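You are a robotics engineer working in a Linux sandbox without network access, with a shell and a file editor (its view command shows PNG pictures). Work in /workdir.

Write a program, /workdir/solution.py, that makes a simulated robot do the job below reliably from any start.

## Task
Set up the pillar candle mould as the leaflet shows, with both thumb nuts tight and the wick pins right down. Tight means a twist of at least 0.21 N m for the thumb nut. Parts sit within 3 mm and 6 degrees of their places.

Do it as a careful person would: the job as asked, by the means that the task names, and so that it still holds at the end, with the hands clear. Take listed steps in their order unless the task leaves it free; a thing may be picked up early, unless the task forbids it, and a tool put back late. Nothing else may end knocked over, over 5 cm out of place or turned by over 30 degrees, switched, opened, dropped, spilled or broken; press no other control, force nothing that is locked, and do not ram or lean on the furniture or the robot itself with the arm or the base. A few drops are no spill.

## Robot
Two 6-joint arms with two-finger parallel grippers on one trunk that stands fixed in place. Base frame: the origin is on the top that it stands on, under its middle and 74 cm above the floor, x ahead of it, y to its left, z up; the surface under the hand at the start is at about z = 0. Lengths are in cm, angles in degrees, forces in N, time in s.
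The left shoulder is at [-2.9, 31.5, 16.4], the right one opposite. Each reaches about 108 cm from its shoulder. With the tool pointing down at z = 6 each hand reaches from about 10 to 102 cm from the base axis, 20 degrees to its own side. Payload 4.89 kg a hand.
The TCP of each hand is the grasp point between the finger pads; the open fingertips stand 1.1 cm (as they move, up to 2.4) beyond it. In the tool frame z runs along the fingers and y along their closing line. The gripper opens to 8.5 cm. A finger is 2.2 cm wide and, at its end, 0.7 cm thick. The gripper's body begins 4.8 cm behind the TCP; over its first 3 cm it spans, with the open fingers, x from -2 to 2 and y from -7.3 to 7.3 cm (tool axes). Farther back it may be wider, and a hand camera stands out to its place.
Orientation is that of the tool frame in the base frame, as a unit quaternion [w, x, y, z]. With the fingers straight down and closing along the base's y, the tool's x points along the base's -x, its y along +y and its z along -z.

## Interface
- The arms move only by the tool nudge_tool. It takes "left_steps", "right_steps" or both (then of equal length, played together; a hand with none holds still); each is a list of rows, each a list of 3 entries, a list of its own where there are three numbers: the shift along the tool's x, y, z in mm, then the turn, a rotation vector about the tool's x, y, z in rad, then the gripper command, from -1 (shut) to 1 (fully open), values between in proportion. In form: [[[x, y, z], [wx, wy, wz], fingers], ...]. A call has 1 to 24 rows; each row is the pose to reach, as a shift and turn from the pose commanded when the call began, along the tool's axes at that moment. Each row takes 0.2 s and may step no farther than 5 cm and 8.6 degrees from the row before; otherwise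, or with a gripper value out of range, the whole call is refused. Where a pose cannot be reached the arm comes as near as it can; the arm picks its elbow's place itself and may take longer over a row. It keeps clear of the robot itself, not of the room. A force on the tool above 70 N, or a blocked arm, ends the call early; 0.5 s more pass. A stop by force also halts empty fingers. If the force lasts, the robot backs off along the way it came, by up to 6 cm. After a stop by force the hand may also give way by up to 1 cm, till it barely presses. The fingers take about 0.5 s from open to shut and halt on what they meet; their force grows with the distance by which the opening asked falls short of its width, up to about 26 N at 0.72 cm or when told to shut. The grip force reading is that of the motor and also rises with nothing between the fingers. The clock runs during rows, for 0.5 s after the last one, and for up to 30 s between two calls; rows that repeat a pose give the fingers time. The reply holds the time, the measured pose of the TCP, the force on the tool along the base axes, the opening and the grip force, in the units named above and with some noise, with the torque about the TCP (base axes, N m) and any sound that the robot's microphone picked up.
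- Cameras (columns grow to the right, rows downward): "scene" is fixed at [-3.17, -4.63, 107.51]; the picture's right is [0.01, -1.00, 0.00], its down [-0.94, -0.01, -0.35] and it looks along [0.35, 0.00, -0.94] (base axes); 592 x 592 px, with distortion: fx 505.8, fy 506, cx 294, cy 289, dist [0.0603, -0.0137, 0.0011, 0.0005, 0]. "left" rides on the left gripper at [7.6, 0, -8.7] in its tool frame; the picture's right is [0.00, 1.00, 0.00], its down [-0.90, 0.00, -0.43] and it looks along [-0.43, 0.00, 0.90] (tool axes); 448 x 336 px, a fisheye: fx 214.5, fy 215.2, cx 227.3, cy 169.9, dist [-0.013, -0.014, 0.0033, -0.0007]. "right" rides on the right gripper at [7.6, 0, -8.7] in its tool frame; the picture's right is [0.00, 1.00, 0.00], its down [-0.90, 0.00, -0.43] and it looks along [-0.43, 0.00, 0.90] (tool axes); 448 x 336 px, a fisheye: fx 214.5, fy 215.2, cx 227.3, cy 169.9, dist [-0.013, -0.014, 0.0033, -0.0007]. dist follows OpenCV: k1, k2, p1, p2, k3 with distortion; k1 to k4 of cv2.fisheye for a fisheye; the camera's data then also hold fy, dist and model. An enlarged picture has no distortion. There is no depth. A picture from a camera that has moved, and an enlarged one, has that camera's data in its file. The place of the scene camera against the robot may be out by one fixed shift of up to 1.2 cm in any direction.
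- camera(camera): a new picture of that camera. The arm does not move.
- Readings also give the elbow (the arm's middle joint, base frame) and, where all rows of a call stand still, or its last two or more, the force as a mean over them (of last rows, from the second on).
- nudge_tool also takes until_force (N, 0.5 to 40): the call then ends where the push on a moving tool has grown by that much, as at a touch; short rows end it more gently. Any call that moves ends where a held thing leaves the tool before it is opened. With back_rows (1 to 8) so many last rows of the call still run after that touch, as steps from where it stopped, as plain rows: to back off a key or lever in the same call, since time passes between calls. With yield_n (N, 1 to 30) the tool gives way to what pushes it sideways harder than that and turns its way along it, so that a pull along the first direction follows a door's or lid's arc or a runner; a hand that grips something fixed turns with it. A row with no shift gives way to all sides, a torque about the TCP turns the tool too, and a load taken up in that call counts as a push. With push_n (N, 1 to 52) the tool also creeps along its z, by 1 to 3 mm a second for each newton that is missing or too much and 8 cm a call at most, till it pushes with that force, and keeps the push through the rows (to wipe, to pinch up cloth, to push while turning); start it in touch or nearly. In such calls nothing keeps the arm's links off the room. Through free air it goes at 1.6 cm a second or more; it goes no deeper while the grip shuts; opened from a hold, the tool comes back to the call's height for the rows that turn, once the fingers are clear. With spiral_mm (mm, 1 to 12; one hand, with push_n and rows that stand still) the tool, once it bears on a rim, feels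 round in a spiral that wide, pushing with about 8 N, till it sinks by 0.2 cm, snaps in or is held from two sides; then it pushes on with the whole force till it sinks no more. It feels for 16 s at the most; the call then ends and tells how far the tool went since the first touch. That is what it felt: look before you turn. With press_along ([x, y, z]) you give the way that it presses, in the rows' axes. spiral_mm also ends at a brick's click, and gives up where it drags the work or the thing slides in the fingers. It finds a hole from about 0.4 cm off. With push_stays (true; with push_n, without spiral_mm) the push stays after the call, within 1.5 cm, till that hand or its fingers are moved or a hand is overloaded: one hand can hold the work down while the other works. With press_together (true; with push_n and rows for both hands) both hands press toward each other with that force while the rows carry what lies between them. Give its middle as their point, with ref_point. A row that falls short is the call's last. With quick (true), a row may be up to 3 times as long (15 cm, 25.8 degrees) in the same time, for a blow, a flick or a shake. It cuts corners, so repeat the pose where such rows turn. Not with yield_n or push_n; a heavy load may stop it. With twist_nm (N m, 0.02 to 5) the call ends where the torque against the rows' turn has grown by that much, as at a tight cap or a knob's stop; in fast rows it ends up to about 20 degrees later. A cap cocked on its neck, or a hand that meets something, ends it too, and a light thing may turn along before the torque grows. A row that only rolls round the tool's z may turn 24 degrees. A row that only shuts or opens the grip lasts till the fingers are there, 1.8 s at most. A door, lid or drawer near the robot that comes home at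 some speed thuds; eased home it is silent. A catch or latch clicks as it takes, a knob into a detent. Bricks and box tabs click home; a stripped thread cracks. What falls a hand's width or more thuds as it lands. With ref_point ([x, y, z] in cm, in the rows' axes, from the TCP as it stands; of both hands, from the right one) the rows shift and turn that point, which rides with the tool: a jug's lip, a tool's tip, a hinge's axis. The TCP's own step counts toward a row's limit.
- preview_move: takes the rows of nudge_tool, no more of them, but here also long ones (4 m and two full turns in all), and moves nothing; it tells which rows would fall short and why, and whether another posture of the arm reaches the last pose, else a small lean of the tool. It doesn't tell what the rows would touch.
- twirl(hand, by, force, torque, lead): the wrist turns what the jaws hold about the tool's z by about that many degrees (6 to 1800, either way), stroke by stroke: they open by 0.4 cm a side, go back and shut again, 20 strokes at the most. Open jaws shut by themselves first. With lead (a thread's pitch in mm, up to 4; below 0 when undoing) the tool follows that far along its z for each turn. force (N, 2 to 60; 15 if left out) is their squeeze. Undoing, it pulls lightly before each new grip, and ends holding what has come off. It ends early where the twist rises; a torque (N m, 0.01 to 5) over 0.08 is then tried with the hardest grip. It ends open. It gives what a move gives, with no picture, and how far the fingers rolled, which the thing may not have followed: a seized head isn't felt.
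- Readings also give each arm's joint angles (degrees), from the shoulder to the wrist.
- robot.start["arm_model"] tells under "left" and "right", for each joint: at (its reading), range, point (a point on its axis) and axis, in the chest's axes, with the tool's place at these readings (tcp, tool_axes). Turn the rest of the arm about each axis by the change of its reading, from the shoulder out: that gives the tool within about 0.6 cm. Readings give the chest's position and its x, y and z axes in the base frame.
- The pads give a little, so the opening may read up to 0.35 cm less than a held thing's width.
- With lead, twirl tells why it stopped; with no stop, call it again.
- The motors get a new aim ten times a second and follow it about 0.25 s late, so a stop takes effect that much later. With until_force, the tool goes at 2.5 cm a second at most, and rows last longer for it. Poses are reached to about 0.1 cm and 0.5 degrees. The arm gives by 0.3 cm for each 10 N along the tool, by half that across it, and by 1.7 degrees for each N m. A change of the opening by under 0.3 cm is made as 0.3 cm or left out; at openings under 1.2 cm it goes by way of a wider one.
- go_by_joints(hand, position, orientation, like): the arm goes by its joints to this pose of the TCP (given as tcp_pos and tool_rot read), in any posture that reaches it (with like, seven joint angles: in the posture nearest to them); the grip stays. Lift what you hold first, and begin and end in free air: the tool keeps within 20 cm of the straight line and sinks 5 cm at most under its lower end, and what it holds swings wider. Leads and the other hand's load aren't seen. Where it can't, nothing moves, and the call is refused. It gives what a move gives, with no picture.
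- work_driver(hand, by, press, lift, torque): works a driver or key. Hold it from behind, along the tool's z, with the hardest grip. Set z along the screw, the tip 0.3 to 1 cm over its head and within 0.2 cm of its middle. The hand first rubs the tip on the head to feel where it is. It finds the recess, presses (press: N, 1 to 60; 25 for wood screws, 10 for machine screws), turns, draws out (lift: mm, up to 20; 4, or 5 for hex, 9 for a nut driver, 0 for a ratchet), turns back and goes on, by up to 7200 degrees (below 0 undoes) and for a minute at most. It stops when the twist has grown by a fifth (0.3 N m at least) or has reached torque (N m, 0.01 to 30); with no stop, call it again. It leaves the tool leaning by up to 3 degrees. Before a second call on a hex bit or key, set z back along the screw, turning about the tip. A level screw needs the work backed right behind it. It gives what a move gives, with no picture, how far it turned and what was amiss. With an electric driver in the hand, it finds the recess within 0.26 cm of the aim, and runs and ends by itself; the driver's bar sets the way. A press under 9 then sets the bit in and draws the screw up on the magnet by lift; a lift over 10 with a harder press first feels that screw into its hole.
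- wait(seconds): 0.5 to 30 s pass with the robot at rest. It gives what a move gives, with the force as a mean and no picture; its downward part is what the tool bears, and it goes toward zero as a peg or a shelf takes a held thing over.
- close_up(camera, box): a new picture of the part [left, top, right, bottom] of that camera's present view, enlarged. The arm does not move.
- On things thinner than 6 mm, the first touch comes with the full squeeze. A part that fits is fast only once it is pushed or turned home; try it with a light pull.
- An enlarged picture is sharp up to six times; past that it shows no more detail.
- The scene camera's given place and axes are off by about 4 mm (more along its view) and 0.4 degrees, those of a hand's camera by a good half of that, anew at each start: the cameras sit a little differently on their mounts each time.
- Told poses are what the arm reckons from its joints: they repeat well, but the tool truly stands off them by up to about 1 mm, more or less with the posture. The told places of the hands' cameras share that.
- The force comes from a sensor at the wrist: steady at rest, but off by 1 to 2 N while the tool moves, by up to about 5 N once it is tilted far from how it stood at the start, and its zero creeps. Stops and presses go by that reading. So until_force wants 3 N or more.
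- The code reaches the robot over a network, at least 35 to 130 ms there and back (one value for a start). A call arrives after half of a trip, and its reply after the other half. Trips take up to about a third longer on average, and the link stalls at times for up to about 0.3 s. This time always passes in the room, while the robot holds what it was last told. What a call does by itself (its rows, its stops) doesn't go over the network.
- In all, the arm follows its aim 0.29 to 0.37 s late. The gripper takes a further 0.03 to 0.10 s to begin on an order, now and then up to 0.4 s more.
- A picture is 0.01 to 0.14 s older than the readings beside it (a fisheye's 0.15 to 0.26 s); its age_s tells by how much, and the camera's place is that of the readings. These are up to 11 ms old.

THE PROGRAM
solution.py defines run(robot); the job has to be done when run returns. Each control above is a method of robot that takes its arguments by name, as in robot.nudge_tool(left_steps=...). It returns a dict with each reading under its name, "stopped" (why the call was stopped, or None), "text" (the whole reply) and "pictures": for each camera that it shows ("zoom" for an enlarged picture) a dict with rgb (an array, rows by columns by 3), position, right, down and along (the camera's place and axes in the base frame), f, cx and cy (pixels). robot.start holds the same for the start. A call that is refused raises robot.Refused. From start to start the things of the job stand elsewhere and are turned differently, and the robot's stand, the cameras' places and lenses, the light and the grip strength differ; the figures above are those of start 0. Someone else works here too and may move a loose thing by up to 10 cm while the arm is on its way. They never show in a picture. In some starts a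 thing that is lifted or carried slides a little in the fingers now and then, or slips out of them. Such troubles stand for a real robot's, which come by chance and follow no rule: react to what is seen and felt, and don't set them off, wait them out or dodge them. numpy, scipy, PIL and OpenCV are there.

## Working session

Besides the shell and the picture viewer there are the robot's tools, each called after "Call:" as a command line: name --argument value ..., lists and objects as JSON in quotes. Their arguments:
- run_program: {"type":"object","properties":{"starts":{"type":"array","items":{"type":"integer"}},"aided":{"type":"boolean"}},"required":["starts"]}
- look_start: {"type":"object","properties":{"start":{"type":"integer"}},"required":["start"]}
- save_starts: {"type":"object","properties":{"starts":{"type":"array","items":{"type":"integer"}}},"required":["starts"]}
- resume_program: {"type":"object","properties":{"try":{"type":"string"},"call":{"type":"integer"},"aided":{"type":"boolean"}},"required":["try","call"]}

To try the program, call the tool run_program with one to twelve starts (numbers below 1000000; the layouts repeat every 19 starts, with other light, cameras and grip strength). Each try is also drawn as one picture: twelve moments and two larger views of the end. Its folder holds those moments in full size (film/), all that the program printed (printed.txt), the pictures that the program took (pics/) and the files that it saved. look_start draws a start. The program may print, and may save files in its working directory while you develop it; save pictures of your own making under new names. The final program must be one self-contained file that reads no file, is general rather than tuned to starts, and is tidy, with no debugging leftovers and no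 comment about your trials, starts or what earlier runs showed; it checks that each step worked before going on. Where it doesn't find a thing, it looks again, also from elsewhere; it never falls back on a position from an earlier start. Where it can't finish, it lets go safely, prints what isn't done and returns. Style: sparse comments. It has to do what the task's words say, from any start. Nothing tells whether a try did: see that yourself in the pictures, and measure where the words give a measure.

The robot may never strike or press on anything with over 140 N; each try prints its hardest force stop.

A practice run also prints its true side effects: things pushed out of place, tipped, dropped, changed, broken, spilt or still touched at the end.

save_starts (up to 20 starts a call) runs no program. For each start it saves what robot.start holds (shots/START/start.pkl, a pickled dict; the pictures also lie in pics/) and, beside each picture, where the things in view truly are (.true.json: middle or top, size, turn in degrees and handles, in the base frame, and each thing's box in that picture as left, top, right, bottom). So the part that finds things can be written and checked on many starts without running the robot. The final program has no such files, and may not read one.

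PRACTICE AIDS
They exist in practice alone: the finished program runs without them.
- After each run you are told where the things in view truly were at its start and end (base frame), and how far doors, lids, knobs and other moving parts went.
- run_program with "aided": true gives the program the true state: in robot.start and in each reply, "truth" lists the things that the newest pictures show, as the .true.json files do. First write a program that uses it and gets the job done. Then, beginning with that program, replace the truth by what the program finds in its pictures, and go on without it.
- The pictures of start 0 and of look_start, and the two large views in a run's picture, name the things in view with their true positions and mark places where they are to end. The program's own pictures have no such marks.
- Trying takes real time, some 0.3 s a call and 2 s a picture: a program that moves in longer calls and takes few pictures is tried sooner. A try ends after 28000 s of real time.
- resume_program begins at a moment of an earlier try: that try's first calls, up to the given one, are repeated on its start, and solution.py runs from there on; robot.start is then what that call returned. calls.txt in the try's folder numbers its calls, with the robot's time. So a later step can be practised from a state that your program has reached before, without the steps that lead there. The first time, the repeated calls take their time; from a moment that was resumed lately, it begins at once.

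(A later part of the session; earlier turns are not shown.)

```bash
cd /workdir; ls; cat dev/build.sh; wc -l dev/p*.py; cat dev/judge.py
```

```text
__pycache__
dev
dev_bak6
dev_bak9
mont.py
pics
runs
shots
solution.py
start0
#!/bin/bash
# build.sh [extra files...]
cd /workdir/dev; cat p[0-9]*.py "$@" > ../solution.py; python3 -m py_compile ../solution.py
   76 dev/p0_geom.py
  119 dev/p1_shapes.py
   92 dev/p2_arm.py
  194 dev/p3_vision.py
  154 dev/p4_parts.py
  215 dev/p5_motion.py
  163 dev/p6_find.py
  318 dev/p7_bench.py
  598 dev/p8_job.py
 1929 total
# judge.py RUN : last twirl replies per start
import sys,glob,re
for d in sorted(glob.glob('/workdir/runs/'+sys.argv[1])):
    L=open(d+'/log.txt').read().splitlines()
    tw=[l for l in L if 'twirl' in l and "'torque': 0.33" in l]
    print(d.split('/')[-1],[('T' if 'torque asked' in l else 's')+re.search(r'rolled: ([-\d]+)',l)[1] for l in tw])
## context 5
parks fixed, travel via aloft, route detour, lifted(), restings(); mock OK on all layouts.
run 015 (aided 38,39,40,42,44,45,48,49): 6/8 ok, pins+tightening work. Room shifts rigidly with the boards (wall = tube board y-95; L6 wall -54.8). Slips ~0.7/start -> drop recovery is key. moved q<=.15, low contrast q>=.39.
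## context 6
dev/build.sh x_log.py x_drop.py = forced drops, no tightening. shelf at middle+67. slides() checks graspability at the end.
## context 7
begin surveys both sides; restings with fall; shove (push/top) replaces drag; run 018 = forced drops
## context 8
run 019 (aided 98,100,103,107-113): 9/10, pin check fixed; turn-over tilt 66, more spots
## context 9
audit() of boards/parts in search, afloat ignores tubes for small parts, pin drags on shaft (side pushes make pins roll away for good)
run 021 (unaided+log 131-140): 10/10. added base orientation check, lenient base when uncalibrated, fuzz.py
```

```bash
cd /workdir/dev; timeout 200 python3 -u mock.py 3 6 2>&1 | tail -20
```

```text
3 cpu 14 t 512 rotu/20 >(28,16) rose/20 hese sqse rotu hetu sqtu R:clba R:thnu R:thnu R:wipi R:wipi R:wipi
6 cpu 67 t 559 views2/3 rotu/45 >(24,6) rose/30 hese sqse/10 rotu hetu sqtu clba thnu thnu wipi/10 wipi/20 wipi/10
```

```bash
cd /workdir; ls runs | tail -12; d=$(ls -d runs/022_start141*); ls $d | head -20; tail -30 $d/calls.txt | cut -c1-220; cat $d/printed.txt | head
```

```text
022_start141
022_start142
022_start143
022_start144
022_start145
022_start146
022_start147
022_start148
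022_start149
022_start153
022_start155
022_start158
calls.txt
film
film.png
log.txt
pics
printed.txt
solution.py
state0.pkl
state1036.pkl
state1105.pkl
state141.pkl
state234.pkl
state286.pkl
state337.pkl
state392.pkl
state461.pkl
state510.pkl
state566.pkl
state745.pkl
state794.pkl
1079 1559.0 s close_up
1080 1559.5 s close_up
1081 1559.9 s close_up
1082 1561.2 s nudge_tool
1083 1567.0 s nudge_tool
1084 1570.4 s nudge_tool
1085 1572.0 s nudge_tool
1086 1574.1 s nudge_tool
1087 1575.4 s wait
1088 1575.7 s close_up
1089 1576.3 s preview_move
1090 1578.0 s nudge_tool
1091 1579.4 s wait
1092 1579.7 s close_up
1093 1580.0 s close_up
1094 1580.4 s close_up
1095 1580.8 s close_up
1096 1581.3 s close_up
1097 1581.7 s close_up
1098 1583.5 s nudge_tool
1099 1584.9 s nudge_tool
1100 1588.1 s nudge_tool
1101 1590.2 s nudge_tool
1102 1592.1 s nudge_tool
1103 1593.6 s nudge_tool
1104 1594.9 s wait
1105 1595.2 s close_up
1106 1595.7 s preview_move
1107 1599.4 s nudge_tool
1108 1601.2 s nudge_tool
placing the thumb nut: the thumb nut is not in the hand
placing the thumb nut: the thumb nut isn't where it was
The mould is set up.
```

```bash
cd /workdir/dev; cat p8_job.py
```

```text
# ---------------------------------------------------------------- the job

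HOVER = 5.0     # how far the hand stands off a grip before it goes in
PLAY = 1.2      # how much wider than a thing the fingers open
PITCHES = (0, *[s * p for p in (10, 20, 30, 45, 55, 70, 90, 150, 165) for s in (1, -1)], 120, 125, -135, 180)
ATTEMPTS = 24
THREAD = 1.0    # mm a turn
SNUG, ENOUGH, TIGHT = 0.15, 0.24, 0.29      # N m
DROP = 1.0      # how far short of home a pin is let go


def grip_for(thing, pitch):
    """The thing's pose in the tool frame when the hand takes it with this lean."""
    if abs(pitch) > 90:     # for one that is upside down
        return grip_for(thing, np.sign(pitch) * 180 - pitch) @ thing.flip
    if abs(pitch) == 45 and thing.kind == "pin":    # for one that lies
        return inv(upright((0, 0, SHANK), 0, pitch) @ shift(-0.3 * np.sign(pitch), 0, -tip(thing.width)))
    corner = 0.9 * np.clip(pitch / 30, -1, 1)
    rise = (1.1 - abs(corner)) * np.sin(np.radians(abs(pitch)))
    depth = np.clip(abs(pitch) / 45 - 1, 0, 1) * min(1.2, thing.width / 2 - 0.3)
    return inv(upright((0, 0, thing.low + rise), 0, pitch) @ shift(corner, 0, depth - tip(thing.width)))


def grips(thing):
    """All the grips on a thing with their costs, the cheapest first."""
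    variants = [(0, np.eye(4))]
    if thing.name == "hexagonal tube":      # across its corners, for when it lies
        variants += [(6, turn(Z, 30))]
    if thing.kind == "bar":
        variants += [(3, shift(4)), (3, shift(-4))]
    options = [(abs(p) / 20 + max(0, abs(p) - 45) / 5 + cost, grip_for(thing, p) @ variant)
               for p, (cost, variant) in product(PITCHES, variants)]
    if thing.kind == "tube":                # less deep, for when it lies against an edge
        options += [(cost + 1, shift(z=0.9) @ grip) for cost, grip in options if 60 < lean(grip) < 100]
    return cheapest(options)


def cheapest(options):
    return sorted(options, key=lambda option: option[0])


def lean(grip):
    """The angle between a held thing's axis and the fingers."""
    return angle(grip[:3, 2], -Z)


class Job(Bench):
    def __init__(self, robot):
        super().__init__(robot)
        self.tries = 0          # attempts so far in this step
        self.misses = 0         # tries to seat the held thing
        self.due = None         # the part whose turn it is
        self.chance = np.random.default_rng(0)
        # For each part: where it sits on the base, and how far above that it begins to go in.
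        xs = [m[3] for m in MOULDS]
        self.goals = {self.bar: (shift(z=RIM), STUD - RIM)}
        self.goals.update({t: (shift(x, 0, PLATE - RECESS), RECESS) for t, x in zip(self.seals, xs)})
        self.goals.update({t: (shift(x, 0, RIM - TUBE), 1.3) for t, x in zip(self.tubes, xs)})
        self.goals.update({t: (shift(x, 0, STUD - NUT / 2), NUT / 2) for t, x in zip(self.nuts, STUDS)})
        self.goals.update({t: (shift(x, 0, RIM + BAR - SHANK + DROP), SHANK - DROP)
                           for t, x in zip(self.pins, xs)})

    def ease(self, thing, T, grip, solids, extra=0.0):
        """The room that the hand has to take or leave a thing at T; below zero it isn't free."""
        tool, itself = T @ inv(grip), [(T, h, 0.02) for h in thing.shape.hulls]
        way = [tool @ shift(z=-k) for k in np.arange(0, HOVER + 0.5)] + [shift(z=3) @ tool]
        room = self.arm.clearance(way, solids + itself, thing.width + PLAY, extra=extra)
        return min(room, self.arm.clearance([tool], solids, thing.width, extra=extra)) if room >= 0 else room

    def ways(self, thing, place, grip, but=(), count=1):
        """Of the poses that are the same as this place, the best for this grip, as (cost, pose)."""
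        options = []
        if thing.fold >= 12 and abs(place[2, 2]) < 0.99:    # so that one of them has the fingers level
            place = place @ turn(Z, np.degrees(np.arctan2(place[2, 1], place[2, 0])))
        for T in [place @ S for S in thing.twins]:
            tool = T @ inv(grip)
            q = self.arm.linkage.joints(tool) if tool[2, 2] < -0.45 else None
            if q is not None:
                options.append((angle(tool[:3, 2], -Z) / 20 + (abs(q[5]) / 150) ** 2
                                + self.chance.random() * max(0, self.troubles - 1) / 2, T))
        solids, found = self.solids(thing, *but), []
        for cost, T in cheapest(options):
            if len(found) >= count and cost > found[count - 1][0]:
                break
            room = self.ease(thing, T, grip, solids)
            if room >= 0:
                found = cheapest(found + [(cost + 1 / (room + 0.5) - 1 / 3.5, T)])
        return found[:count]

    def seatings(self, thing, grip):
        if lean(grip) > (50 if thing in self.pins else 35):
            return []
        return self.ways(thing, self.base.pose @ self.goals[thing][0], grip, count=3)

    def plans(self, thing, to_seat, but=()):
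        """Ways (cost, pose, grip) to take a thing, the best first."""
        found = []
        for least, grip in grips(thing):
            while found and found[0][0] < least:
                yield found.pop(0)
            takes = self.ways(thing, thing.pose, grip, but, 3)
            if takes and to_seat:
                least += min([5] + [cost for cost, _ in self.seatings(thing, grip)])
            found = cheapest(found + [(cost + least, T, grip) for cost, T in takes])
        yield from found

    def plan(self, thing, to_seat):
        """The best (pose, grip) to take a thing with that the arm can get to and away from."""
        arm = self.arm
        for _, T, grip in islice(self.plans(thing, to_seat), 24):
            arm.opening, tool, load = thing.width + PLAY, T @ inv(grip), (thing, grip)
            hover, lifted = tool @ shift(z=-HOVER), self.lifted(tool, load)
            there = self.route(arm.tool, hover)
            back = there and self.route(lifted, arm.aloft, load)
            if back and arm.manages(there + between(hover, shift(z=-0.2) @ tool) + between(tool, lifted) + back):
                return T, grip
        return None

    def fetch(self, thing):
        """Pick up a thing, or else a part that is in the way of it."""
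        arms = sorted(self.arms, key=lambda a: norm(thing.middle - a.linkage.shoulder) - 15 * (a is self.arm))
        for arm in arms:
            self.use(arm)
            plan = self.plan(thing, thing is self.due)
            if plan:
                return self.take(thing, *plan)
            ideal = list(islice(self.plans(thing, False, self.loose()), 3))
            for t in sorted(self.loose(thing), key=lambda t: norm(t.middle - thing.middle)):
                solids = [(t.pose, *solid) for solid in t.solids]
                if any(self.ease(thing, T, grip, solids) < 0 for _, T, grip in ideal):
                    plan = self.plan(t, False)
                    if plan:
                        return self.take(t, *plan)
        for arm in arms:
            self.use(arm)
            if self.shove(thing):
                return
        thing.lose()
        raise Mishap(f"the hands can't get at the {thing.name}")

    def slides(self, thing):
        """Free shifts over the table for a thing: those after which it can be gripped, and others."""
        lies = abs(thing.pose[2, 2]) < 0.8
        rolls = lies and thing.fold == ROUND
        bearings = (0, 180) if lies and (thing is self.bar or thing is self.tubes[0]) else range(0, 360, 20)
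        along = unit(thing.pose[:3, 2] * [1, 1, 0]) if lies else X
        points, found = apply(thing.pose, thing.shape.sparse[::3, :3]), []
        for bearing in bearings:
            way, options = apply(turn(Z, bearing), along), []
            for k in range(1, 17):
                if self.gaps(points + k * way + 0.3 * Z, thing).min() < -0.1:
                    break
                end = thing.middle + k * way
                inside = min(end[0] - 17, 52 - end[0], *[norm((end - a.linkage.shoulder)[:2]) - 27 for a in self.arms])
                room = min(self.gaps(end[None] * [1, 1, 0] + 6 * Z, thing)[0], 10) + min(inside, 0)
                cost = k / 8 - room + 4 * (rolls and bearing % 180 > 0) + self.chance.random() * self.tries / 2
                options += [(cost, k * way)] * (k > 1)
            found += cheapest(options)[::3]
        steps = [step for _, step in cheapest(found)]
        best = (s for s in steps[:40] if any(self.ways(thing, pose(s) @ thing.pose, grip) for _, grip in grips(thing)))
        return list(islice(best, 5)), steps[:8]

    def strokes(self, thing, step, on_top):
        """Free paths for the shut fingertips to shift a thing, from behind it or pressing on it."""
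        arm, solids, way = self.arm, self.solids(thing), unit(step)
        itself = [(thing.pose, h, 0.02) for h in thing.shape.hulls]
        spots = {"bar": [(x, 0, BAR / 2) for x in (0, 8, -8)], "pin": [(0, 0, z) for z in (8, 5, 2, PIN - 0.9)]}
        yaws = (heading(self.base.pose) + np.arange(0, 360, 30) if on_top
                else np.degrees(np.arctan2(way[1], way[0])) + np.arange(0, 360, 45))
        for spot in apply(thing.pose, np.array(spots.get(thing.kind, [thing.bounds.centre]))):
            ray = spot + np.arange(0, 16, 0.05)[:, None] * (Z if on_top else -way)
            distance = np.min([h.distance(apply(inv(thing.pose), ray)) for h in thing.shape.hulls], axis=0)
            at = ray[np.argmax(distance > (0.1 if on_top else 1.7))]
            for pitch, rise, yaw in product((0, 20, -20, 35, -35, 50, -50), [0] if on_top else (-0.2, 0.3), yaws):
                tool = upright(at + rise * Z, yaw, pitch) @ shift(np.sign(pitch), 0, -tip(0))
                path = [shift(z=2.5) @ tool, tool]
                if arm.clearance(path, solids + itself * (not on_top), 0) >= 0:
                    path += between(tool, pose(step + 0.6 * way * (not on_top)) @ tool, 0.7)
                    if arm.clearance(path, solids, 0) >= 0:
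                        yield path

    def shove(self, thing):
        """Shift a thing that can't be gripped into the open; tells whether there was a way."""
        arm = self.arm
        unsteady = thing is self.bar or thing in self.pins and self.troubles < 6
        manners = [True] if unsteady and abs(thing.pose[2, 2]) < 0.8 else [False, True]
        for steps in self.slides(thing):
            for on_top, step in product(manners, steps):
                for path in islice(self.strokes(thing, step, on_top), 3):
                    arm.opening = 0
                    there = self.route(arm.tool, path[0])
                    back = there and self.route(self.lifted(path[-1], None), arm.aloft)
                    if back and arm.manages(there + path) and self.travel(path[0]):
                        if on_top:
                            arm.feel(shift(z=-1) @ path[1], 4)
                            arm.press(7, [arm.tool] * 3)
                            arm.press(7, between(arm.tool, pose(step) @ arm.tool, 0.7))
                        elif not arm.feel(path[1], 4):
                            arm.feel(path[-1])
                        thing.pose = pose(step) @ thing.pose
                        thing.lose()
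                        self.lift()
                        return True
        return False

    def approach(self, thing, T, grip):
        """Bring the open fingers round a thing, looking at it on the way."""
        arm = self.arm
        thing.pose, arm.opening = T, thing.width + PLAY
        back = T @ inv(grip) @ shift(z=-HOVER)
        self.reach(shift(z=max(0, 15 - back[2, 3])) @ back, back)
        arm.rest()
        self.update(thing)
        if self.troubles < 4 and thing.seat is None:
            self.review(thing)
        for away in (HOVER, 0):
            if self.ease(thing, thing.pose, grip, self.solids(thing), -0.15) < -0.6:
                raise Mishap(f"no room round the {thing.name}")
            tool = thing.pose @ inv(grip)
            arm.go(tool @ shift(z=-max(away, 3)), 2.0)
            if not away and arm.feel(tool) and apart(arm.tool, tool)[0] > 0.3:
                raise Mishap(f"the fingers met something by the {thing.name}")
            arm.rest()
            self.update(thing, 0.2)
        if thing in self.nuts and thing.seat is None and self.afloat(thing, thing.pose) < -0.35:
            thing.lose(refuted=True)
            raise Mishap("the thumb nut lies the other way up")
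        arm.go(thing.pose @ inv(grip))
        if apart(arm.tool, thing.pose @ inv(grip))[0] > 0.35:
            raise Mishap(f"the hand fell short of the {thing.name}")

    def take(self, thing, T, grip):
        arm = self.arm
        self.approach(thing, T, grip)
        arm.load, arm.grip, thing.seat, self.misses = thing, grip, None, 0
        arm.fingers(0)
        self.lift()

    def lifted(self, tool, load):
        """The first pose straight above this one where the hand and its load are clear."""
        arm, solids, gap = self.arm, self.solids(load and load[0]), load and load[0].width
        poses = [shift(z=k) @ tool for k in np.arange(1.5, 13)]
        poses[1:] = takewhile(lambda T: arm.clearance([T], [], gap, load) >= 0, poses[1:])
        return next((T for T in poses if arm.clearance([T], solids, gap, load, 0.3) >= 0), poses[0])

    def lift(self):
        arm = self.arm
        arm.go(self.lifted(arm.tool, arm.load and (arm.load, arm.grip)), 1.2)

    def regard(self, trust=-1.0):
        """See how the held thing sits in the fingers; tells whether it was seen.
        A new pose has to score better by trust than the one that is known."""
        arm, thing = self.arm, self.arm.load
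        arm.rest()
        width = thing.width if lean(arm.grip) < 90 else 2 * thing.bounds.half[1]
        squash = np.diag([1, min(1, arm.gap / width) if thing in self.seals else 1, 1, 1])
        pads, spin = arm.tool @ shift(z=1.5), 1.5 * (thing.fold != ROUND)

        def attempt(view, slip, spread, reaches, handicap):
            T, quality = fit(thing.shape, pads @ slip @ inv(pads) @ thing.pose @ squash, [view], spread,
                             reaches, self.blinds(thing), pads[:3, :3], pads[:3, 3])
            return quality - handicap, T @ inv(squash)

        view, wide = arm.look(thing, thing.pose, 1.2), ((0.6, 0.1, 0.6, 2, 12, spin), (1.2, 0.6, 0.25, 0.1), 0.05)
        fits = [attempt(view, np.eye(4), (0.2, 0.1, 0.2, 1.2, 3, spin), (0.5, 0.25, 0.1), 0),
                attempt(view, np.eye(4), *wide), attempt(view, np.eye(4), wide[0], (), -trust)]
        if max(quality for quality, _ in fits) < 0.45:
            view = arm.look(thing, thing.pose, 4.0)
            fits += [attempt(view, shift(x, 0, z) @ turn(Y, tilt), *wide)
                     for x, z, tilt in product((0, -1, 1), (0, 1.2, 2.4), (0, -16, 16, -32, 32))]
        quality, T = max(fits, key=lambda f: f[0])
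        if quality > THERE:
            thing.pose, arm.grip = T, inv(arm.tool) @ T
        return quality > THERE

    def release(self):
        """Let go and draw back."""
        arm, thing = self.arm, self.arm.load
        arm.load = None
        arm.fingers(max(arm.gap, thing.width) + PLAY)
        arm.go(arm.tool @ shift(z=-HOVER), 1.5)
        arm.rest()

    def aim(self, thing, seat):
        """Look at what a part goes into; gives the pose of its seat."""
        self.update(self.base, 0.3)
        if thing in self.pins:
            T, quality = self.watch(self.bar, (0.1, 0.1, 0.1, 0.3, 0.3, 0.3), (0.3, 0.1))
            if quality > SURE:
                return T @ inv(self.bar.seat) @ seat
        return self.base.pose @ seat

    def insert(self, thing, T):
        """Line the held thing up over its seat and push it home."""
        arm, entry, pin = self.arm, self.goals[thing][1], thing in self.pins
        seat = inv(self.base.pose) @ T
        aside = shift(*self.chance.normal(size=2) * 0.04 * self.misses)
        self.misses += 1
        for again in range(5):
            seen = self.regard(0.12 if pin and again else -1)    # a pin's tip hardly shows against the bar
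            T = self.aim(thing, seat)
            if not seen or self.ease(thing, T, arm.grip, self.solids(), -0.15) < -0.6:
                raise Mishap(f"the {thing.name} has shifted in the fingers")
            tool = aside @ shift(z=entry + 0.35) @ T @ inv(arm.grip)
            distance, degrees = apart(tool @ arm.grip, thing.pose)
            arm.go(tool, 1.0)
            if distance < 0.15 and degrees < 1.0:
                break
        arm.feel(shift(z=-entry - (0.35 if pin else 0.75)) @ tool, 4 if pin else 6)
        for force in {"seal": (15, 30, 48), "tube": (15, 30, 48), "pin": ()}.get(thing.kind, (8,)):
            arm.press(force)
            if not 0.2 < thing.pose[2, 3] - T[2, 3] < max(entry - 0.1, 0.45):
                break
        slid = 1.5 if thing in self.tubes else 0.5      # the fingers may give way on it
        if not -slid < thing.pose[2, 3] - T[2, 3] < (5.0 if pin else 0.26):
            raise Mishap(f"the {thing.name} didn't go in")
        self.release()
        if not self.check(thing, seat):
            raise Mishap(f"the {thing.name} isn't seated")

    def check(self, thing, seat):
        """Look whether a thing is on this seat, or has sunk on from there, and note where it is."""
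        falls = {"pin": (DROP, 0), "nut": (0, STUD - NUT / 2 - RIM - BAR)}.get(thing.kind, [0])
        for fall in falls:
            thing.pose = self.base.pose @ shift(z=-fall) @ seat
            thing.pose, quality = self.watch(thing, (0.2, 0.2, 0.3, 2, 2, 3 * (thing.fold != ROUND)))
            if quality > 0.5:
                break
        fall = (self.base.pose @ seat)[2, 3] - thing.pose[2, 3]
        seat = shift(z=-np.clip(fall, 0, max(falls))) @ seat
        if quality < 0.36:
            thing.lose()
        elif thing.alike(thing.pose, self.base.pose @ seat, 0.4 if thing in self.pins else 0.3, 5):
            thing.pose, thing.seat = self.base.pose @ seat, seat
            self.base.distant = self.base.distant.plus(thing.distant, seat)
        return thing.seat is not None

    def check_seat(self, thing):
        """Look whether a missing nut or pin has dropped onto its seat."""
        seat, last = self.goals[thing][0], thing.last
        at = (self.base.pose @ seat)[:3, 3] * [1, 1, 0]
        if (norm((at - last)[:2]) < 1.0 or self.troubles > 2) and not self.arm.load:
            self.arm.opening = 4
            if self.travel(*[upright(at + 19 * Z, yaw) for yaw in (0, 45, -45, 90, -90)]):
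                self.arm.rest()
                self.check(thing, seat)
                thing.last = last

    def free_places(self, thing):
        """Spots with room all round and out of the way, the best first."""
        spots = np.mgrid[16:52:2.0, -20:52:2.0, :1].reshape(3, -1).T
        spots = spots[[min(norm((p - a.linkage.shoulder)[:2]) for a in self.arms) > 29 for p in spots]]
        room, radius = np.full(len(spots), 11.0), min(norm(thing.bounds.half[:2]), 5)
        for t in self.known():
            for hull, _ in t.solids:
                distance = hull.distance(apply(inv(t.pose), spots + Z * hull.centre[2] * (t.width is None)
                                               + Z * t.middle[2] * (t.width is not None)))
                if t is self.boards[0]:
                    spots[distance < 0, 2] = BOARD
                    distance = np.where(np.abs(distance) > radius, np.inf, 0)
                room = np.minimum(room, distance)
        cost = norm(spots - thing.middle, axis=1) / 8 - room + np.maximum(24 - spots[:, 0], 0) / 2
        if self.due in self.loose():
            cost += np.maximum(16 + 2 * self.tries - norm(spots - self.due.middle, axis=1), 0) / 2
        return [spots[k] for k in np.argsort(cost) if room[k] > radius + (2.5 if thing in self.tubes else 1.2)]

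    def restings(self, thing):
        """Free places for the held thing, as upright as the grip allows.
        Gives the pose to let it go at, and whether it will stay like that."""
        arm = self.arm
        spots = self.free_places(thing)[:120]
        spots = spots[:40:4] if self.tries < 3 and not self.troubles else self.chance.permutation(spots)[:14]
        tilts = {"pin": (87, -87, 60, -60), "tube": (0, 90, -90), "bar": [0]}
        tilts = tilts.get(thing.kind, (0, 30, -30, 60, -60, 66, -66, 180))
        for tilt, fall, at in product(tilts, [0] if thing in self.tubes else (0, 1.5, 3, 4.5), spots):
            options = []
            for yaw in range(0, 360, 30):
                T = pose(at) @ turn(Z, yaw) @ turn(Y, tilt) @ pose(-thing.bounds.centre)
                T = thing.resting(T, at[2])
                tool = T @ inv(arm.grip)
                q = arm.linkage.joints(tool) if tool[2, 2] < -0.45 + fall / 16 else None
                if q is not None:
                    options.append((apart(arm.tool, tool)[1] + abs(q[5]) / 2, T))
            pitch = 120 if tilt == 180 else 45 if abs(tilt) > 80 else 0
            regrips = [grip_for(thing, p) for p in {pitch, -pitch}]
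            topples = 0 < abs(tilt) < 80
            for _, T in cheapest(options):
                if (self.ease(thing, shift(z=max(0, fall - 0.6)) @ T, arm.grip, self.solids()) > 0.5
                        and (topples or self.troubles > 3 or any(self.ways(thing, T, grip) for grip in regrips))):
                    yield shift(z=fall) @ T, not (topples or fall)

    def set_down(self):
        """Put the held thing on a free spot, or at worst on what is under it."""
        arm, thing = self.arm, self.arm.load
        height = 1.5 if self.regard() else 5
        for T, stays in islice(self.restings(thing), 8):
            if self.travel(shift(z=height) @ T @ inv(arm.grip)):
                if self.regard():
                    arm.go(shift(z=0.8) @ T @ inv(arm.grip), 1.0)
                arm.feel(shift(z=-0.6) @ T @ inv(arm.grip), 4)
                self.release()
                thing.pose = T
                return self.update(thing) if stays and not self.misses else thing.lose()
        if self.troubles > 5:
            arm.feel(shift(z=-arm.tool[2, 3]) @ arm.tool, 4)
            self.release()
            thing.lose()
        raise Mishap(f"no free place for the {thing.name}")

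    def locate(self, thing):
        """Make sure that this thing, the base, and whatever went missing have a pose."""
        if not self.arm.load and thing.last is None and thing.pose is None:
            self.use(self.left if thing in self.parts[:6] else self.right)
        for t in (self.base, *self.parts):
            needed = t in (self.base, thing)
            if t.pose is None and t.last is not None and t.kind in ("nut", "pin"):
                self.check_seat(t)
            if t.pose is None and (needed or t.last is not None):
                self.search(t)
                if t.pose is None and needed and not self.arm.load:
                    self.use(self.idle)
                    self.search(t)
                if t.pose is None and needed:
                    raise Mishap(f"the {t.name} is nowhere to be seen")
                t.last = None

    def install(self, thing):
        """One attempt to get a part onto its seat; tells whether it is there."""
        self.due = thing
        self.locate(thing)
        if thing.seat is not None or thing.pose is None:
            return thing.seat is not None
        if not self.arm.load:
            swept = [t for t in self.loose() if t.middle[2] > 3.5 and t.kind == "tube"
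                     and any(norm((t.middle - a.linkage.shoulder)[:2]) < 23.5 for a in self.arms)]
            self.fetch(swept[0] if swept else thing)
        if not self.arm.load:
            return False
        arm, entry = self.arm, self.goals[thing][1]
        for _, T in self.seatings(thing, arm.grip) if arm.load is thing and self.misses < 4 else ():
            if self.travel(shift(z=entry + 2) @ T @ inv(arm.grip)):
                self.insert(thing, T)
                return True
        self.set_down()
        return False

    def facing(self, thing, grip):
        """The pose of a seated thing that suits this grip, for an arm that has room there."""
        for arm in (self.right, self.left):
            self.use(arm)
            for _, T in self.ways(thing, thing.pose, grip):
                return T
        raise Mishap(f"no room round the {thing.name}")

    def twirl(self, turns, torque):
        """Turn what is between the fingers, for as long as it goes; tells whether it took the torque."""
        arm, calls = self.arm, int(np.ceil(abs(turns) / 3.3))
        for _ in range(calls):
            arm.read(self.robot.twirl(hand=arm.side, by=360 * turns / calls, torque=torque,
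                                      lead=THREAD * np.sign(turns)))
            arm.opening = arm.gap
            if arm.stopped:
                break
        return "torque asked" in (arm.stopped or "")

    def screw(self, nut, turns, torque):
        """Turn a nut on its stud; tells whether it has come down on the bar and taken the torque."""
        if not self.install(nut):
            return False
        grip, seat = grip_for(nut, 0), nut.seat
        self.approach(nut, self.facing(nut, grip), grip)
        eased = max(ENOUGH, torque - 0.015 * (self.tries - self.troubles))      # for fingers that keep slipping
        arm, held = self.arm, self.twirl(turns, min(torque, eased))
        arm.go(arm.tool @ shift(z=-HOVER), 1.5)
        arm.rest()
        self.update(self.base, 0.3)
        sunk = min(seat[2, 3] - RIM - BAR, np.inf if held else turns * THREAD / 10)
        nut.pose = shift(z=-sunk) @ self.base.pose @ seat
        nut.pose, quality = self.watch(nut, (0.1, 0.1, 0.4, 0.5, 0.5, 15))
        nut.seat = inv(self.base.pose) @ nut.pose
        if quality < SURE:
            nut.lose()
            raise Mishap("the thumb nut isn't on its stud")
        if held and nut.seat[2, 3] > RIM + BAR + 0.38:
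            self.unscrew(nut)
            raise Mishap("the thumb nut bound on its thread")
        return held

    def unscrew(self, nut):
        grip = grip_for(nut, 0)
        self.approach(nut, self.facing(nut, grip), grip)
        self.twirl(-3, 2 * TIGHT)
        self.arm.fingers(nut.width + PLAY)
        nut.seat = None

    def push_down(self, pin):
        """Press a pin home with the shut fingers; tells whether its head is on the bar."""
        if not self.install(pin):
            return False
        grip = inv(upright((0, 0, PIN)) @ shift(z=-tip(0)))
        pin.seat = shift(z=-DROP) @ self.goals[pin][0]
        pin.pose = self.base.pose @ pin.seat
        seat = inv(self.base.pose) @ self.facing(pin, grip)
        arm = self.arm
        arm.opening = 4
        self.reach(shift(z=4) @ self.base.pose @ seat @ inv(grip))
        arm.rest()
        T = self.aim(pin, seat)
        tool = T @ inv(grip)
        arm.fingers(0)
        arm.go(shift(z=2.2) @ tool, 1.0)
        arm.feel(shift(z=-0.4) @ tool)
        for force in (15, 30, 52):
            arm.press(force)
            short = arm.tool[2, 3] - tool[2, 3]
            if short < 0.12:
                break
        arm.go(shift(z=4) @ tool, 1.5)
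        arm.fingers(4)
        arm.rest()
        pin.pose = shift(z=short) @ T
        pin.pose, quality = self.watch(pin, (0.2, 0.2, 0.4, 2, 2, 0))
        if quality < THERE:
            pin.lose()
            raise Mishap("the wick pin isn't in its hole")
        if short > 0.2 or not pin.alike(pin.pose, T, 0.6, 6):
            pin.seat = None
            raise Mishap("the wick pin won't go right down")
        return True

    def recover(self):
        """Get the hand clear after a mishap."""
        arm = self.arm
        try:
            arm.rest()
        except Mishap:
            pass
        if not arm.load and arm.opening < 1:
            arm.fingers(arm.gap + 3)
        self.lift()

    def persist(self, what, action, *arguments):
        """Repeat an action till it tells that it has worked; tells whether it did."""
        troubled, self.troubles = False, 0
        for self.tries in range(ATTEMPTS):
            try:
                if troubled:
                    self.recover()
                troubled = False
                if action(*arguments):
                    return True
            except (Mishap, self.robot.Refused) as mishap:
                print(f"{what}: {mishap}")
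                troubled = True
                self.troubles += 1
        return False

    def begin(self, arm):
        self.use(arm)
        self.survey()
        return True

    def run_down(self, nut):
        """Turn a nut nearly down: drawn tight ahead of the other, it would lever the bar up."""
        return self.screw(nut, 6, SNUG) or nut.seat is not None

    def finish(self):
        if self.arm.load:
            self.set_down()
        self.park()
        return True

    def steps(self):
        first, second = self.nuts
        for arm in self.arms:
            yield "looking round", self.begin, arm
        for thing in [*self.seals, *self.tubes, self.bar, *self.nuts]:
            yield "placing the " + thing.name, self.install, thing
        yield "running a thumb nut down", self.run_down, first
        for nut, torque in [(second, SNUG), (first, TIGHT), (second, TIGHT), (first, TIGHT)]:
            yield "tightening the thumb nuts", self.screw, nut, 9.9, torque
        for pin, mould in zip(self.pins, MOULDS):
            yield f"setting the {mould[0]} tube's wick pin", self.push_down, pin


def run(robot):
    job = Job(robot)
    steps = list(job.steps())
    while steps and job.persist(*steps[0]):
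        steps.pop(0)
    if not job.persist("drawing back", job.finish):
        steps.append(("drawing back",))
    if steps:
        print("Not done: " + ", ".join(dict.fromkeys(step[0] for step in steps)) + ".")
    else:
        print("The mould is set up.")
```

```bash
cd /workdir; sed -i "s/\"'torque': 0.33\" in l/re.search(r\"'torque': 0\\\\.2\",l)/" dev/judge.py; cat dev/judge.py; cat dev/x_log.py; dev/build.sh x_log.py; wc -l solution.py; free -m
```

```text
# judge.py RUN : last twirl replies per start
import sys,glob,re
for d in sorted(glob.glob('/workdir/runs/'+sys.argv[1])):
    L=open(d+'/log.txt').read().splitlines()
    tw=[l for l in L if 'twirl' in l and re.search(r"'torque': 0\.2",l)]
    print(d.split('/')[-1],[('T' if 'torque asked' in l else 's')+re.search(r'rolled: ([-\d]+)',l)[1] for l in tw])


# ---- dev only
import pickle, time, os, traceback
from PIL import Image
np.set_printoptions(precision=2, suppress=True, linewidth=170)
LOG = dict(n=0, truth=None, t=0, call=0, t0=time.time())
def things_of(r):
    t = r.get('truth')
    return (t['things'] if isinstance(t, dict) else t) or []
class Spy:
    def __init__(s, robot):
        s.r = robot; s.start = robot.start; s.Refused = robot.Refused
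    def __getattr__(s, name):
        def f(**k):
            r = getattr(s.r, name)(**k); LOG['call'] += 1
            if 'truth' in r: LOG['truth'] = things_of(r)
            LOG['t'] = r.get('t', LOG['t'])
            side = k.get('hand') or ('left' if 'left_steps' in k else 'right')
            snd = {a: b for a, b in r.items() if 'sound' in a or 'hear' in a}
            odd = [l for l in r['text'].split('\n') if any(w in l for w in ('sound', 'thud', 'click', 'crack', 'heard'))]
            if odd: say('!! sound', odd)
            if name == 'twirl' or r.get('stopped') or 'push_n' in k or 'twist_nm' in k or snd:
                say('   ', name, {a: b for a, b in k.items() if 'steps' not in a and a != 'press_along'}, '->', (r.get('stopped') or '')[:(200 if name == 'twirl' else 90)], '|',
                    ' '.join(l for l in r['text'].split('\n') if not l.startswith(('left_', 'right_', 'chest', 't:')))[:400] if name == 'twirl' else '', snd or '',
                    r.get(side + '_tcp_pos'), r.get(side + '_contact_force'), r.get(side + '_finger_gap'))
            return r
        return f
def say(*a):
    with open('log.txt', 'a') as f: print(f"[{LOG['call']} {LOG['t']:.0f}s]", *a, file=f)
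_print = print
def print(*a, **k):
    _print(*a, **k)
    if 'file' not in k: say('!!', *a)
def show(T): return f"({T[0,3]:.2f},{T[1,3]:.2f},{T[2,3]:.2f}) y{heading(T):.0f} t{angle(T[:3,2],Z):.1f}"
def error(thing, T):
    tr = [t for t in (LOG['truth'] or []) if 'centre' in t and thing.name.split()[0] in t['name'] and thing.name.split()[-1] in t['name']]
    mid = apply(T, thing.bounds.centre)
    if not tr: return ''
    t = min(tr, key=lambda t: norm(mid - t['centre']))
    return f"err {mid - t['centre']} tt{t.get('tilt', 0)}"
def overlay(views, items, k=1):
    LOG['n'] += 1
    for j, v in enumerate(views):
        im = np.ascontiguousarray(v.rgb.copy())
        for shape, T, blinds in items:
            t = trace(shape, T, v, 0, blinds)
            if t:
                for p, s in zip(t['uv'], agreement(t['offset'], t['strength'])):
                    cv2.circle(im, (int(p[0] * 16), int(p[1] * 16)), 14, (0, 255, 0) if s > .4 else (255, 0, 0), -1, cv2.LINE_AA, 4)
        Image.fromarray(im).save(f"v{LOG['n']:03d}_{j}.jpg", quality=80)
    return LOG['n']
def wrap(cls, name):
    def deco(g):
        f = getattr(cls, name); setattr(cls, name, lambda s, *a, **k: g(f, s, *a, **k))
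    return deco
@wrap(Arm, 'look')
def _(f, s, *a, **k):
    LOG['view'] = f(s, *a, **k); return LOG['view']
@wrap(Bench, 'watch')
def _(f, s, thing, *a, **k):
    T, q = f(s, thing, *a, **k)
    say(f"#{overlay([LOG['view']], [(thing.shape, T, s.blinds(thing))])} watch", thing.name, show(T), f'q={q:.2f}', 'mv', np.array(apart(thing.pose, T)), error(thing, T))
    return T, q
@wrap(Job, 'regard')
def _(f, s, *a, **k):
    g = s.arm.grip; t = s.arm.load; r = f(s, *a, **k); T = t.pose
    if t in s.seals:
        S_ = s.arm.tool @ np.diag([1, min(1, s.arm.gap / (t.width if lean(s.arm.grip) < 90 else 2 * t.bounds.half[1])), 1, 1]) @ inv(s.arm.tool); T = S_ @ T
    say(f"#{overlay([LOG['view']], [(t.shape, T, s.blinds(t))])} regard", t.name, show(T), f"q={score(t.shape, T, [LOG['view']], s.blinds(t)):.2f} gap {s.arm.gap}",
        'dg', untwist(inv(g) @ s.arm.grip) * [1, 1, 1, 57, 57, 57], error(t, T))
    return r
@wrap(Bench, 'identify')
def _(f, s, things, sketches, *a, **k):
    miss = [t for t in things if t.pose is None]; t0 = time.process_time(); res = f(s, things, sketches, *a, **k)
    views = [x.view for x in sketches]
    for t in miss:
        say('  identify', t.name, 'MISSING' if t.pose is None else f'{show(t.pose)} q={score(t.distant, t.pose, views, s.blinds(t), 1.5):.2f} ' + error(t, t.pose))
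    if any(t.width for t in miss):
        say(f"#{overlay(views, [(t.distant, t.pose, s.blinds(t)) for t in s.known()])} identified cpu {time.process_time() - t0:.0f}", [t.name for t in res])
    return res
@wrap(Bench, 'calibrate')
def _(f, s):
    f(s); say('calibrated', s.arm.side, untwist(s.arm.mount) * [1, 1, 1, 57, 57, 57], show(s.base.pose), error(s.base, s.base.pose))
@wrap(Job, 'take')
def _(f, s, thing, T, grip):
    say('TAKE', s.arm.side, thing.name, show(T), f'lean {lean(grip):.0f}'); return f(s, thing, T, grip)
@wrap(Job, 'insert')
def _(f, s, thing, T):
    say('INSERT', thing.name, show(T)); return f(s, thing, T)
@wrap(Job, 'set_down')
def _(f, s):
    say('SET DOWN', s.arm.load.name); return f(s)
@wrap(Job, 'shove')
def _(f, s, thing):
    m = thing.middle; r = f(s, thing); say('!! SHOVE', s.arm.side, thing.name, r, m, thing.last); return r
@wrap(Job, 'persist')
def _(f, s, what, *a):
    try: pickle.dump(dict(things=[(t.pose, t.seat, t.last) for t in (s.base, *s.parts, *s.props)], mounts=[(x.mount, x.calibrated, x.parked) for x in s.arms], arm=s.arm.side), open(f"state{LOG['call']}.pkl", 'wb'))
    except Exception: pass
    say('==', what, f"real {time.time() - LOG['t0']:.0f} cpu {time.process_time():.0f}"); return f(s, what, *a)
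_run = run
def run(robot):
    try: _run(Spy(robot))
    except Exception: say(traceback.format_exc()); raise
    say('END', f"real {time.time() - LOG['t0']:.0f} cpu {time.process_time():.0f}")
2035 solution.py
               total        used        free      shared  buff/cache   available
Mem:            3984         416        3380          13         483        3568
Swap:              0           0           0
```

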